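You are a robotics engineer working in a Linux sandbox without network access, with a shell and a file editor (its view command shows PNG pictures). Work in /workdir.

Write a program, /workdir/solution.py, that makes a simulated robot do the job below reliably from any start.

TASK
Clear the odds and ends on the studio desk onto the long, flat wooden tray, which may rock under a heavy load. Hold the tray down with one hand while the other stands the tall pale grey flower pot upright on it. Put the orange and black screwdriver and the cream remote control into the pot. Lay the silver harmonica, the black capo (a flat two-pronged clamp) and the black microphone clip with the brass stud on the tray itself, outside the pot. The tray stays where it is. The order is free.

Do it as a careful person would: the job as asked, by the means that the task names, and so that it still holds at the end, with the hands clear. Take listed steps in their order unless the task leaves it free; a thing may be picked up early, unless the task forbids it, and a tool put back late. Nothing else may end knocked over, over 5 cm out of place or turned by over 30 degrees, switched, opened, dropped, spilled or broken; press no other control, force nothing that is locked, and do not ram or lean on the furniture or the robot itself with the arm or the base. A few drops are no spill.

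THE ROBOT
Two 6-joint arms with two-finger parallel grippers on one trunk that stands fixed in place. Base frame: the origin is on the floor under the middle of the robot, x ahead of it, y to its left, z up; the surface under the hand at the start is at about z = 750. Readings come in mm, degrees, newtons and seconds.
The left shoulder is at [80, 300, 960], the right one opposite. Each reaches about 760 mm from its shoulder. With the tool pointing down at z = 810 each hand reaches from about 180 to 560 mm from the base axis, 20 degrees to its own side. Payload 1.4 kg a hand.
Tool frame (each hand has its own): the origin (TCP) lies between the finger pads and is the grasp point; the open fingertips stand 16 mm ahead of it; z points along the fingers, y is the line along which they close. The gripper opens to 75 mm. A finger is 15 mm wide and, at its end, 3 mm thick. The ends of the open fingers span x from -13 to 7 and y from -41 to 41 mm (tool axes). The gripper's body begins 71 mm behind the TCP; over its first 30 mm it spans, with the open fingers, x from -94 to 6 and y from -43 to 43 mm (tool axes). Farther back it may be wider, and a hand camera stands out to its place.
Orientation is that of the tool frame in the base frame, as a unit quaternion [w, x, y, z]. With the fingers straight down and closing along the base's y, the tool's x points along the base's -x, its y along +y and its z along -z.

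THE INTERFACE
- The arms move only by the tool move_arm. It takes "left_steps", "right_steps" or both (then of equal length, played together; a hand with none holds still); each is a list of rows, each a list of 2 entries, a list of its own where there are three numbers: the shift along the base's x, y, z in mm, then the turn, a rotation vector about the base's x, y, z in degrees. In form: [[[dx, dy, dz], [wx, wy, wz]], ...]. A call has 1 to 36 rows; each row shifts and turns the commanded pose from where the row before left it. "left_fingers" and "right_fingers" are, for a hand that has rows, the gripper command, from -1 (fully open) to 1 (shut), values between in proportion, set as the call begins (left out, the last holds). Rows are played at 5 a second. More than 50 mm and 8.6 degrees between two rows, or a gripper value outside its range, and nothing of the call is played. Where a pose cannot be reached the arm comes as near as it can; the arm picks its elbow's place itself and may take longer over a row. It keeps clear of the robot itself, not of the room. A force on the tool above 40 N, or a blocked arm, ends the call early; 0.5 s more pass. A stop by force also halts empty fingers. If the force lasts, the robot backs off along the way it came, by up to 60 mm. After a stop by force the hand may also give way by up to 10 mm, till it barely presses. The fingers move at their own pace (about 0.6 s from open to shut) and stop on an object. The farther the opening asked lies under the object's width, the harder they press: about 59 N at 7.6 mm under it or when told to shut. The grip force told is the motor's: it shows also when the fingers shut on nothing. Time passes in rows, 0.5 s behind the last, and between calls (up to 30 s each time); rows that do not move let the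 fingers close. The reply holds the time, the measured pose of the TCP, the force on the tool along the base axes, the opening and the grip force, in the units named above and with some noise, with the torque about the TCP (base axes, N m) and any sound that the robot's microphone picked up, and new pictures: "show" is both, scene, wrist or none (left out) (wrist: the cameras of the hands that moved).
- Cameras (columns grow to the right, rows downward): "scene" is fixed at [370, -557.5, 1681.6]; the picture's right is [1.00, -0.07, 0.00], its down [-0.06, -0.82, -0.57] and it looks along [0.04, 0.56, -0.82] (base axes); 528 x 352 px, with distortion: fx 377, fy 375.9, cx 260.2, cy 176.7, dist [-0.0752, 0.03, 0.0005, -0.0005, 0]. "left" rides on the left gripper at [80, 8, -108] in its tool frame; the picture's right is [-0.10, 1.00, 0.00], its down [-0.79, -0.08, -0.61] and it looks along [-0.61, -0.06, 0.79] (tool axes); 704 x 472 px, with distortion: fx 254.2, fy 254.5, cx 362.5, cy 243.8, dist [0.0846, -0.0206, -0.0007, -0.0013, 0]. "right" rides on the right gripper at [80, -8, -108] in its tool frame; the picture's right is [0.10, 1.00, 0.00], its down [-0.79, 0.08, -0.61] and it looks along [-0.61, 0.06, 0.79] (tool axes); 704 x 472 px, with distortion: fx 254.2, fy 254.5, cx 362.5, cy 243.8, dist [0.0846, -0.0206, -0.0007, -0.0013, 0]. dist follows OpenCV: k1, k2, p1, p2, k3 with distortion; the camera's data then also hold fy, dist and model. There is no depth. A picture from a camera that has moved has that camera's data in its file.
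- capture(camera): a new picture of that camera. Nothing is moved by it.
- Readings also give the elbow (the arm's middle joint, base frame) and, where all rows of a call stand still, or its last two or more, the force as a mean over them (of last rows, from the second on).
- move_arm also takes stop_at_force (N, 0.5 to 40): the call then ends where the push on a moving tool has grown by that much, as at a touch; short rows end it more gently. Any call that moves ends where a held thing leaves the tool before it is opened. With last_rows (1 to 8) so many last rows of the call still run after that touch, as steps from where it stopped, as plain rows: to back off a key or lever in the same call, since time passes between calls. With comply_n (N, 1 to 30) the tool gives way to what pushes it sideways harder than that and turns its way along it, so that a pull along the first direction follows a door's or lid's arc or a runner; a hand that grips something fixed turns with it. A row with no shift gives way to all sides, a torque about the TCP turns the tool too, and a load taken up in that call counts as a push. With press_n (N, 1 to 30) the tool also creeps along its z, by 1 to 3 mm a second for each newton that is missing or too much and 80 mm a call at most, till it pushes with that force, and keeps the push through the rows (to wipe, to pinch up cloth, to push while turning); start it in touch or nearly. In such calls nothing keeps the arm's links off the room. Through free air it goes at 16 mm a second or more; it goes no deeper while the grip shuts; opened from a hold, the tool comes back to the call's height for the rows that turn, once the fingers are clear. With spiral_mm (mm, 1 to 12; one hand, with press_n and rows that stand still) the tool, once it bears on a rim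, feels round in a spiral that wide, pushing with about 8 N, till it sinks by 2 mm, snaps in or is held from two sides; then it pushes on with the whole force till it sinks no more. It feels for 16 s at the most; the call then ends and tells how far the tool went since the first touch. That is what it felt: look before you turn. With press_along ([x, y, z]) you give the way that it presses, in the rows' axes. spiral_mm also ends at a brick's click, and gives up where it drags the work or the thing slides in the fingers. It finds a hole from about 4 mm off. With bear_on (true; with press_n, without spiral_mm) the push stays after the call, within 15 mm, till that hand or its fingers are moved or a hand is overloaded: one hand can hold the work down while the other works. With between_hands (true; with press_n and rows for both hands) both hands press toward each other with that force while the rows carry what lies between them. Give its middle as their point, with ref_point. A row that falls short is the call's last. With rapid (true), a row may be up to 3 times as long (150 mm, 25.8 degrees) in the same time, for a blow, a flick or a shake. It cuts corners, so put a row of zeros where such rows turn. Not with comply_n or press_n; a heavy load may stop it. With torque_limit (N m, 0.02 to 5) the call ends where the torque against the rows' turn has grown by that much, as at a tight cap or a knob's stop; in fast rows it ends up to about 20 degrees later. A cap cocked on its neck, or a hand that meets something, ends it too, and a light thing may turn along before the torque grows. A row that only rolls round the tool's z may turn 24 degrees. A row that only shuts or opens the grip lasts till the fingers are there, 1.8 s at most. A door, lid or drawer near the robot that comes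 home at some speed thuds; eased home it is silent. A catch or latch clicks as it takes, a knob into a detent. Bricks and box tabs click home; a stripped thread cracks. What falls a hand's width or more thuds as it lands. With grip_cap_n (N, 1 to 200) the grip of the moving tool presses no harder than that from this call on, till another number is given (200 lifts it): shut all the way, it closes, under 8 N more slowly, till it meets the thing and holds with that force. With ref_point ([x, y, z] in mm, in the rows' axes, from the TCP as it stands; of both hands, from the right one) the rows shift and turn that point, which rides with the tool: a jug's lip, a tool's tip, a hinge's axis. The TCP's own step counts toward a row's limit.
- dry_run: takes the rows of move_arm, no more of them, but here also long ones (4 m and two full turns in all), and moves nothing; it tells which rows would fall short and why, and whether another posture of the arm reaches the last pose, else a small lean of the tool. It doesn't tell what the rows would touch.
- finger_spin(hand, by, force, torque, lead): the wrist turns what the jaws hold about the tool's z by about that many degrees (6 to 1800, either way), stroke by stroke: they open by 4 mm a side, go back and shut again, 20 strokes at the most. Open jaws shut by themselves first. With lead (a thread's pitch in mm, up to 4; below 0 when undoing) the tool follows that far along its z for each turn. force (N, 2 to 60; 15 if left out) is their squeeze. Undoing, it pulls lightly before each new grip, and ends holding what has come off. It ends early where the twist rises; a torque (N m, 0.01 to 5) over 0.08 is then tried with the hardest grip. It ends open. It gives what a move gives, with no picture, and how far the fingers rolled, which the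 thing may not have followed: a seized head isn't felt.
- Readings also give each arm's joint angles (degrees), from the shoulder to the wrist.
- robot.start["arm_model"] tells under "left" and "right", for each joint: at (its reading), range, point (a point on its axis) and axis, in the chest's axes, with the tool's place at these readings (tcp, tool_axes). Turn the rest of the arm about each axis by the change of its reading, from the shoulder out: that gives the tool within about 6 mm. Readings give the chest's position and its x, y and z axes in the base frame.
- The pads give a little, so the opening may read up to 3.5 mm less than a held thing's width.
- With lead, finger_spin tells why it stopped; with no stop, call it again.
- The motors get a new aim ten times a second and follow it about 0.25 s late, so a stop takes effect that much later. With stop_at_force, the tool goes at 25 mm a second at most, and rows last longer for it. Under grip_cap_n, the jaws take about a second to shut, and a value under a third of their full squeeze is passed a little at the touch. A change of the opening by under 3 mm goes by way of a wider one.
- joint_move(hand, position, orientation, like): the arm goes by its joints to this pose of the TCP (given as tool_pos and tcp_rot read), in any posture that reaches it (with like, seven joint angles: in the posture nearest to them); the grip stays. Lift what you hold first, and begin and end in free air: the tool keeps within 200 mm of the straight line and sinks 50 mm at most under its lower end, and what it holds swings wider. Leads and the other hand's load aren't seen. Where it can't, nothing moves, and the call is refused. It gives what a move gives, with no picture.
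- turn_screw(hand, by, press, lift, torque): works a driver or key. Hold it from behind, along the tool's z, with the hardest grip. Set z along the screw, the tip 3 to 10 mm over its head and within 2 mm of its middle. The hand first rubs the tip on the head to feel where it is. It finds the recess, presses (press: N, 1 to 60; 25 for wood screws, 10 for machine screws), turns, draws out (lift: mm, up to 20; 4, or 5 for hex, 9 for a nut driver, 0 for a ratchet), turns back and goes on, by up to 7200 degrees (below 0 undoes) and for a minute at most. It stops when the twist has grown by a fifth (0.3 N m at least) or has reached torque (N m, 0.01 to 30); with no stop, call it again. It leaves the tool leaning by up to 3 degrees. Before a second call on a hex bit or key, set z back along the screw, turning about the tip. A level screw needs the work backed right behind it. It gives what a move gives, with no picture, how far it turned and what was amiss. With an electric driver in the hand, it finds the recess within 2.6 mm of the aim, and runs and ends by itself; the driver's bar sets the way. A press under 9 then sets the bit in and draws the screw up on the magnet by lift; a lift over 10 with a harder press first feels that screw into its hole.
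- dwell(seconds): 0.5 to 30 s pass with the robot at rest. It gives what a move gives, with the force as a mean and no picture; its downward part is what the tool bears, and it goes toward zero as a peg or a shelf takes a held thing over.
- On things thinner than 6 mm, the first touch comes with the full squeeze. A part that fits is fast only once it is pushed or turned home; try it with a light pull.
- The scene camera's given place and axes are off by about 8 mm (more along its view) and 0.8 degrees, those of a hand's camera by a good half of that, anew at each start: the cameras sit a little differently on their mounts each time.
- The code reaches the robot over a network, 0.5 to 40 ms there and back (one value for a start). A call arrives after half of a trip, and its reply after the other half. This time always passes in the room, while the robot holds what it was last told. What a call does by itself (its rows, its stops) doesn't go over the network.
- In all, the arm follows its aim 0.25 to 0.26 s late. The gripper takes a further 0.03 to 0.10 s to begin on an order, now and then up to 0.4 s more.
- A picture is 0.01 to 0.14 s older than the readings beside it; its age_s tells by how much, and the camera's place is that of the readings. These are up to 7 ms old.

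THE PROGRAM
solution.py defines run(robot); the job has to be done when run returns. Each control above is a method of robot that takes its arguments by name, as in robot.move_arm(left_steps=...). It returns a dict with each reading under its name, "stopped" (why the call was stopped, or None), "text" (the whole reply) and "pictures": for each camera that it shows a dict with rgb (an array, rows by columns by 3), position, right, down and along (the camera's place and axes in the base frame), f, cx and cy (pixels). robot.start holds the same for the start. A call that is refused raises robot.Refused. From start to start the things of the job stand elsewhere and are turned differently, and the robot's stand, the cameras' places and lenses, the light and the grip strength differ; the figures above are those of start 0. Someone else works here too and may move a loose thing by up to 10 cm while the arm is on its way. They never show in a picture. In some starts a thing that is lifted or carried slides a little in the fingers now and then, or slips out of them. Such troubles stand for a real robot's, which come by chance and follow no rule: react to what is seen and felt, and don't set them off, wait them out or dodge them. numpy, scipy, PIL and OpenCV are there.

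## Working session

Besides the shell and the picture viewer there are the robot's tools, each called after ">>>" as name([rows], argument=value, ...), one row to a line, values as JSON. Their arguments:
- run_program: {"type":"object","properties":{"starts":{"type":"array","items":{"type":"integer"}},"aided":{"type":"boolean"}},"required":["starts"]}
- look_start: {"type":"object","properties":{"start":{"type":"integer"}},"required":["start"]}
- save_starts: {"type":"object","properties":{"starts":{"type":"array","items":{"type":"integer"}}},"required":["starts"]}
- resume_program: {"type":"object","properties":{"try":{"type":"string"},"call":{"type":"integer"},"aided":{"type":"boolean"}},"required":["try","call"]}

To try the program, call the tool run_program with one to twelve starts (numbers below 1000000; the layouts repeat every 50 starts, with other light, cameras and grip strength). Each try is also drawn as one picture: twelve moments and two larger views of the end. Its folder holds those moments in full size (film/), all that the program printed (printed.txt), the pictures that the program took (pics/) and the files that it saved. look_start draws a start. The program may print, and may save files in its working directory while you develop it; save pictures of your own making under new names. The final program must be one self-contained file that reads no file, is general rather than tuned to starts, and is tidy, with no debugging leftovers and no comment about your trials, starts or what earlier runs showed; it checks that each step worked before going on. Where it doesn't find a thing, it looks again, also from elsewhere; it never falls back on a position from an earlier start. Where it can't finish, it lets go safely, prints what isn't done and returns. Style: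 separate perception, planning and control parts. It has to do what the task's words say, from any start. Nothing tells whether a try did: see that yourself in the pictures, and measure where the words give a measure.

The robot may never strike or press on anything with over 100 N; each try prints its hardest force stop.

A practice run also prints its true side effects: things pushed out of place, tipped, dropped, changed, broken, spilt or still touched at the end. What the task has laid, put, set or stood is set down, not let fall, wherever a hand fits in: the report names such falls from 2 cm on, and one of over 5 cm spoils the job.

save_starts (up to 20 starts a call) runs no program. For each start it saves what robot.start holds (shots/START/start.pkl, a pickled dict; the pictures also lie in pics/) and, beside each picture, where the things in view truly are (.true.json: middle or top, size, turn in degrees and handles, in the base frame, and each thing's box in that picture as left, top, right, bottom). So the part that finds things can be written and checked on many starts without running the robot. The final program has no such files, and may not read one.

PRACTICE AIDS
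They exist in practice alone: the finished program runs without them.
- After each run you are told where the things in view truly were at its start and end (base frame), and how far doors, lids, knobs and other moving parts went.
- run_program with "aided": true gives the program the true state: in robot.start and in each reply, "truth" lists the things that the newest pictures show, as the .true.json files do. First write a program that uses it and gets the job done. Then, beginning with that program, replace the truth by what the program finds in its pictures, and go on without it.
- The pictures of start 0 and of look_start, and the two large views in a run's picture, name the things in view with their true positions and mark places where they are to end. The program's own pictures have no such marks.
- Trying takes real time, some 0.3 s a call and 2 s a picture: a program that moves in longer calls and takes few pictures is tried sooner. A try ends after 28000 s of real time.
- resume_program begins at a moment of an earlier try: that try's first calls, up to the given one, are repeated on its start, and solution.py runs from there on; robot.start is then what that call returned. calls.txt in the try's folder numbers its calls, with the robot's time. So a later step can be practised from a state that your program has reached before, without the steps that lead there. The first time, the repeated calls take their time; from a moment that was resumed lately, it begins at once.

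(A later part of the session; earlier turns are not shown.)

```bash
cd /workdir; cmp solution.py dev/final_034.py && echo same; cat dev/potlooks.py; ls runs | tail -15; ls runs/034_150 runs/034_150/pics | head -80
```

```text
same
import sys, glob, cv2, numpy as np
tiles = []
for run in sys.argv[1:]:
    pics = [p for p in sorted(glob.glob(f'/workdir/runs/{run}/pics/*.png')) if 'scene' not in p]
    right = [p for p in pics if 'right' in p]
    im = cv2.imread(right[-1])[0:330, 190:540].copy()
    cv2.putText(im, run, (5, 320), cv2.FONT_HERSHEY_SIMPLEX, 0.6, (0, 255, 255), 2)
    tiles.append(im)
while len(tiles) % 4: tiles.append(np.zeros_like(tiles[0]))
cv2.imwrite('/workdir/pics/potlooks.png', np.vstack([np.hstack(tiles[i:i + 4]) for i in range(0, len(tiles), 4)]))
032_start148
032_start149
033_start140
034_start150
034_start151
034_start152
034_start153
034_start154
034_start155
034_start156
034_start157
034_start158
034_start159
034_start161
034_start162ls: cannot access 'runs/034_150': No such file or directory
ls: cannot access 'runs/034_150/pics': No such file or directory
```

```bash
cd /workdir; python dev/potlooks.py $(cd runs; ls -d 034_*); ls runs/034_start150 runs/034_start150/pics | head -80; for d in runs/034_*; do echo $d; cat $d/printed.txt | tail -5; done
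```

```text
runs/034_start150:
calls.txt
film
film.png
pics
printed.txt
solution.py

runs/034_start150/pics:
000_left.json
000_left.png
000_right.json
000_right.png
000_scene.json
000_scene.png
001_left.json
001_left.png
002_left.json
002_left.png
003_left.json
003_left.png
005_right.json
005_right.png
006_right.json
006_right.png
007_right.json
007_right.png
011_left.json
011_left.png
028_left.json
028_left.png
029_left.json
029_left.png
047_left.json
047_left.png
048_left.json
048_left.png
064_right.json
064_right.png
065_right.json
065_right.png
067_right.json
067_right.png
070_left.json
070_left.png
086_left.json
086_left.png
087_left.json
087_left.png
093_right.json
093_right.png
110_right.json
110_right.png
111_right.json
111_right.png
122_right.json
122_right.png
123_right.json
123_right.png
124_right.json
124_right.png
126_right.json
126_right.png
140_right.json
140_right.png
143_left.json
143_left.png
160_right.json
160_right.png
163_left.json
163_left.png
164_left.json
164_left.png
runs/034_start150
Setback: stopped in row 4 (left hand): the held thing left the tool; the commanded pose is now the measured one
Setback: the fingers did not shut on the remote
All is done.
runs/034_start151
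All is done.
runs/034_start152
All is done.
runs/034_start153
All is done.
runs/034_start154
All is done.
runs/034_start155
All is done.
runs/034_start156
All is done.
runs/034_start157
All is done.
runs/034_start158
Setback: stopped in row 9 (left hand): the held thing left the tool; the commanded pose is now the measured one
All is done.
runs/034_start159
Setback: stopped in row 12 (right hand): the held thing left the tool; the commanded pose is now the measured one
All is done.
runs/034_start161
All is done.
runs/034_start162
All is done.
```

View /workdir/pics/potlooks.png

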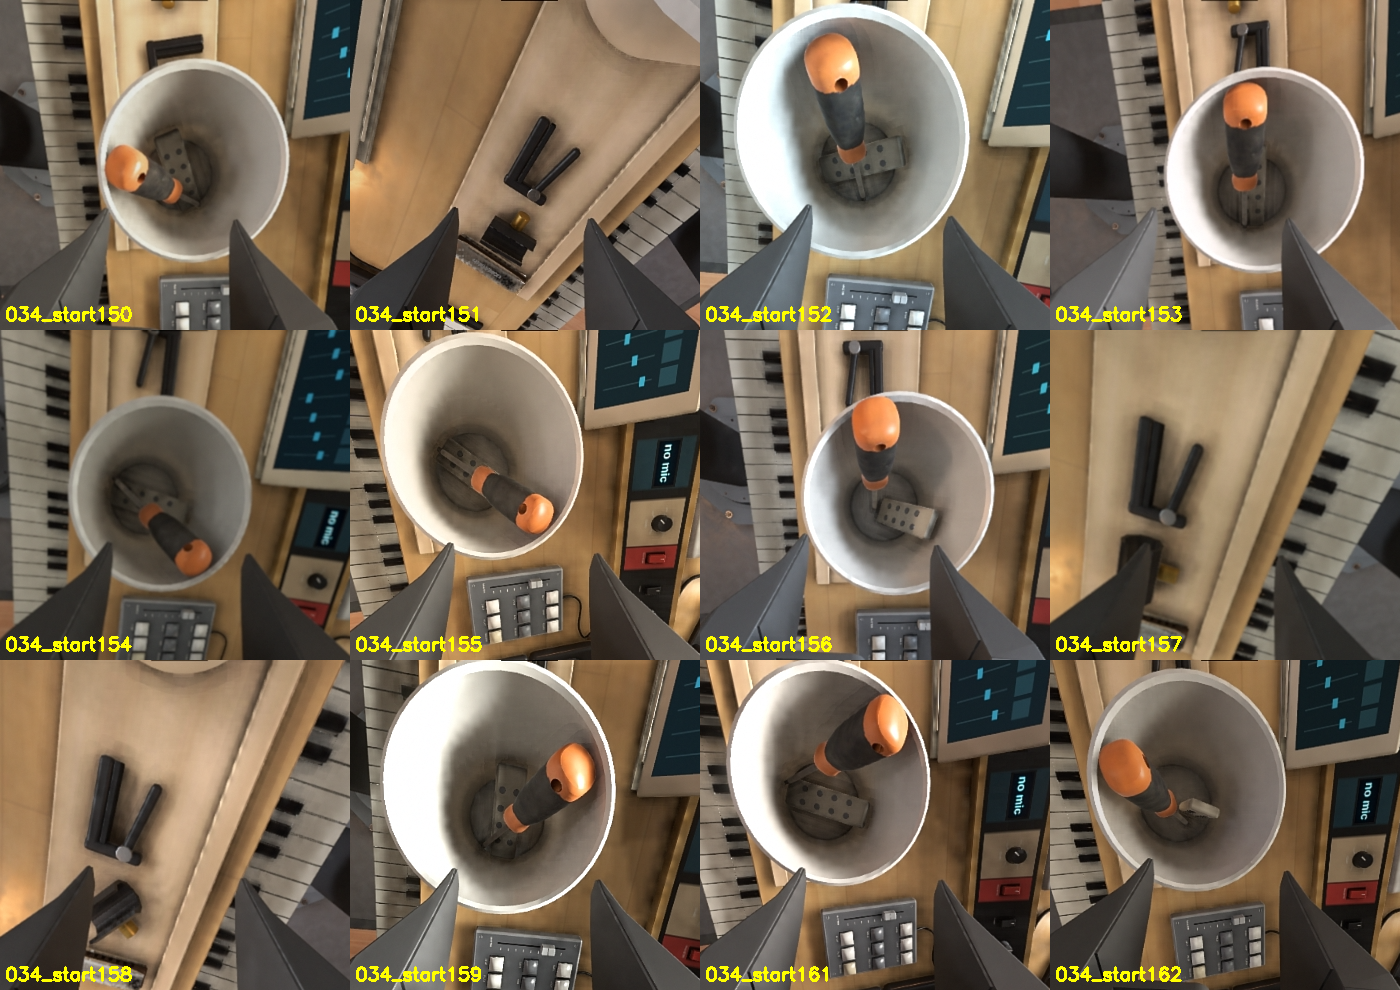

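```bash
cd /workdir; python - <<'E'
import glob, cv2, numpy as np
tiles=[]
for s in (151,157,158,154):
    p=sorted(glob.glob(f'runs/034_start{s}/pics/*left.png'))[-1]
    im=cv2.imread(p); cv2.putText(im,f'{s} {p.split("/")[-1]}',(5,460),cv2.FONT_HERSHEY_SIMPLEX,0.7,(0,255,255),2); tiles.append(im)
cv2.imwrite('pics/potlooks_left.png',np.vstack([np.hstack(tiles[:2]),np.hstack(tiles[2:])]))
E
```

```text
(no output)
```

View /workdir/pics/potlooks_left.png

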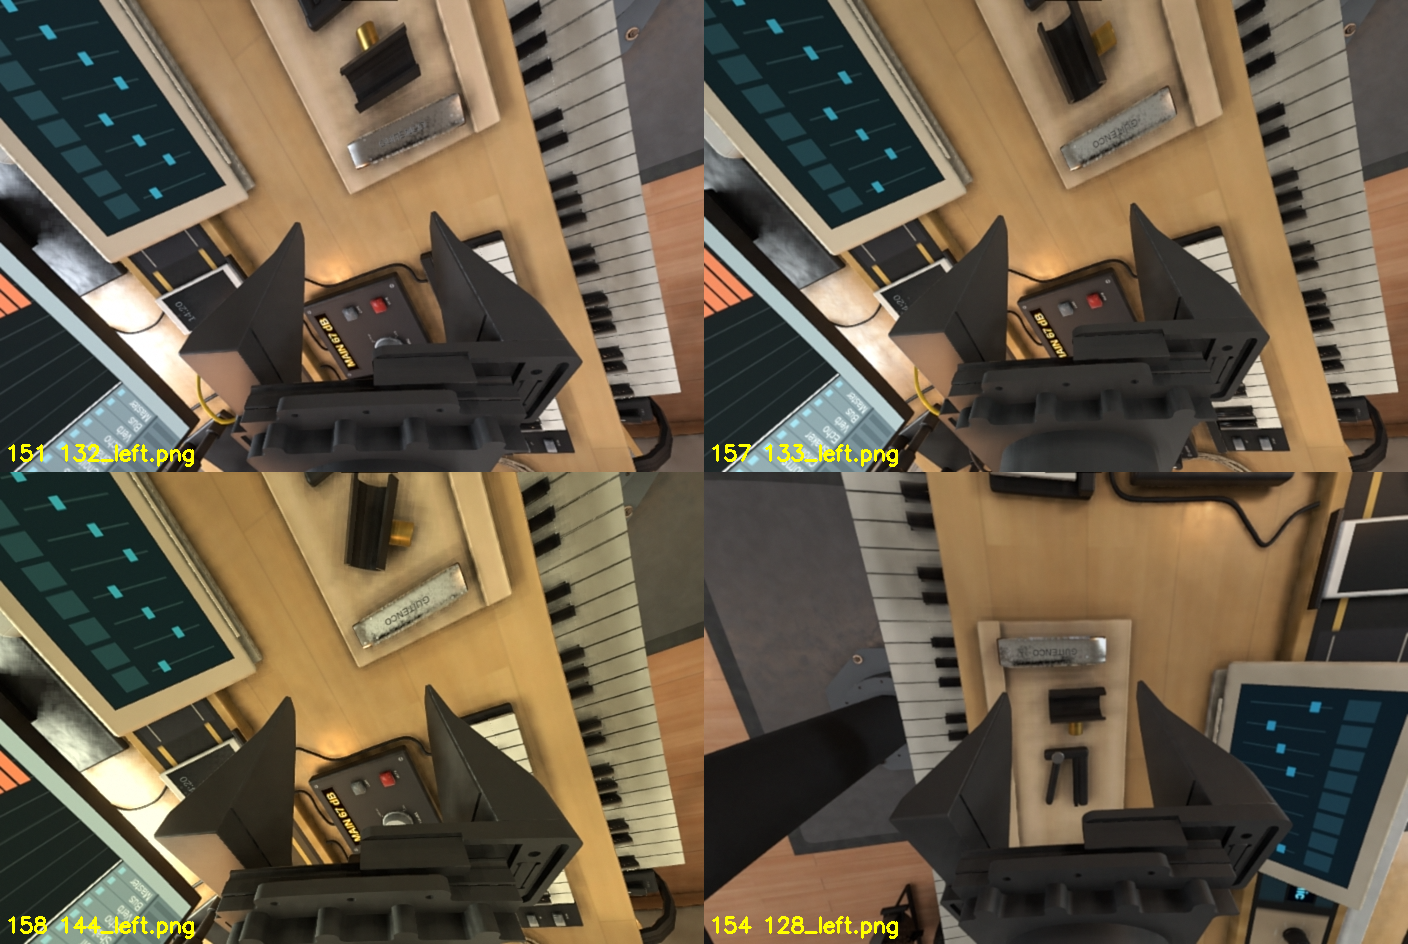

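```bash
cd /workdir; python - <<'E'
import glob, cv2, numpy as np
rows=[]
for s in (151,157,158):
    ps=sorted(glob.glob(f'runs/034_start{s}/pics/*right.png'))[-4:]
    t=[]
    for p in ps:
        im=cv2.imread(p)[0:330,190:540].copy(); cv2.putText(im,f'{s} {p.split("/")[-1]}',(5,320),cv2.FONT_HERSHEY_SIMPLEX,0.6,(0,255,255),2); t.append(im)
    rows.append(np.hstack(t))
cv2.imwrite('pics/potlooks_more.png',np.vstack(rows))
E
```

```text
(no output)
```

View /workdir/pics/potlooks_more.png

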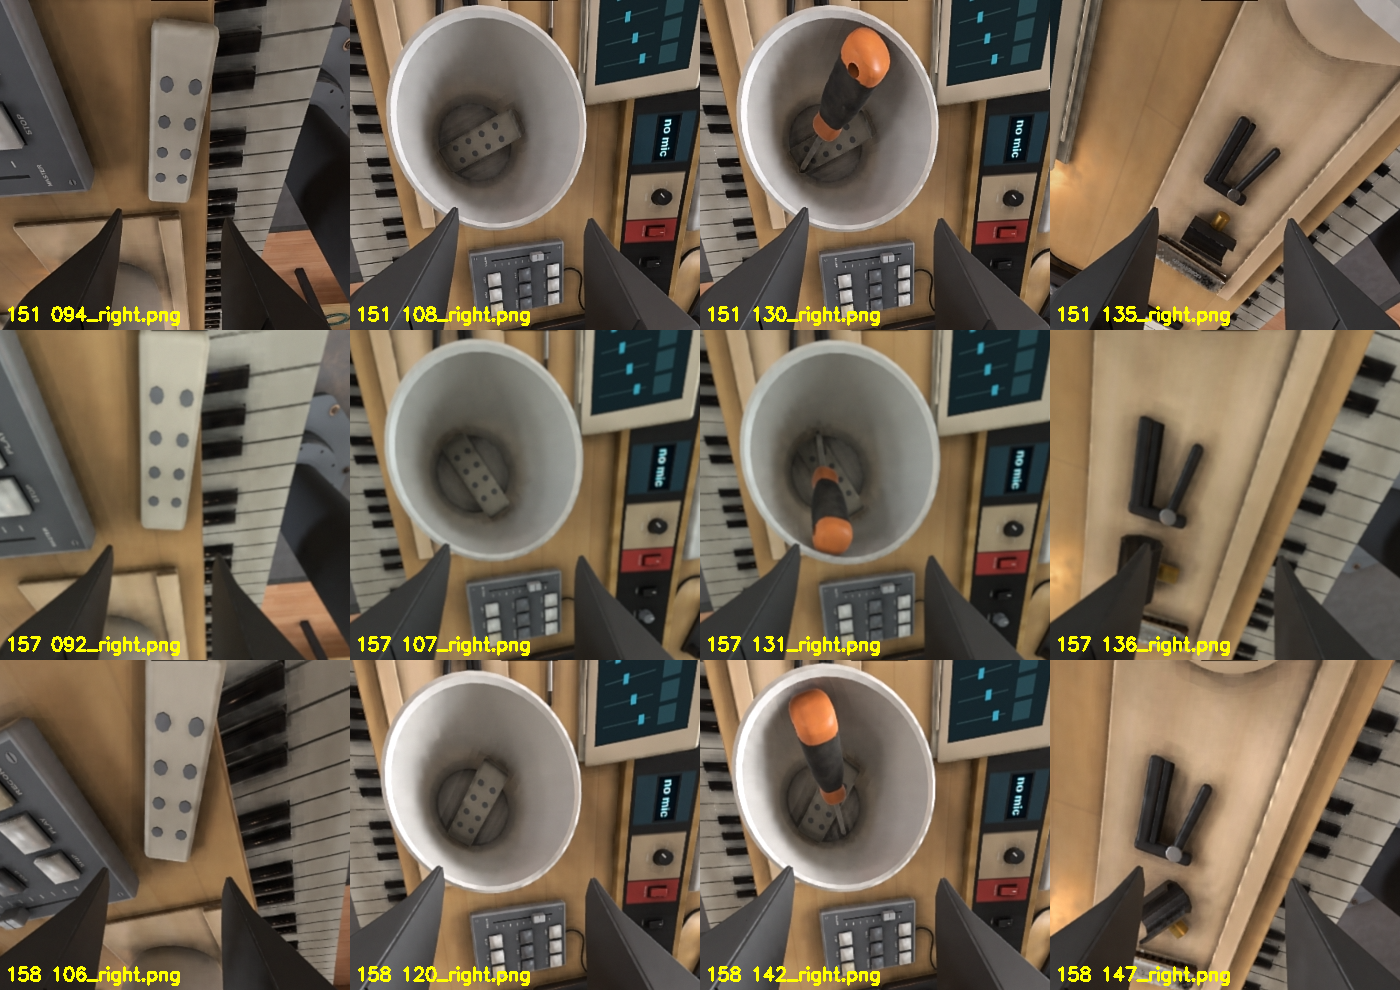

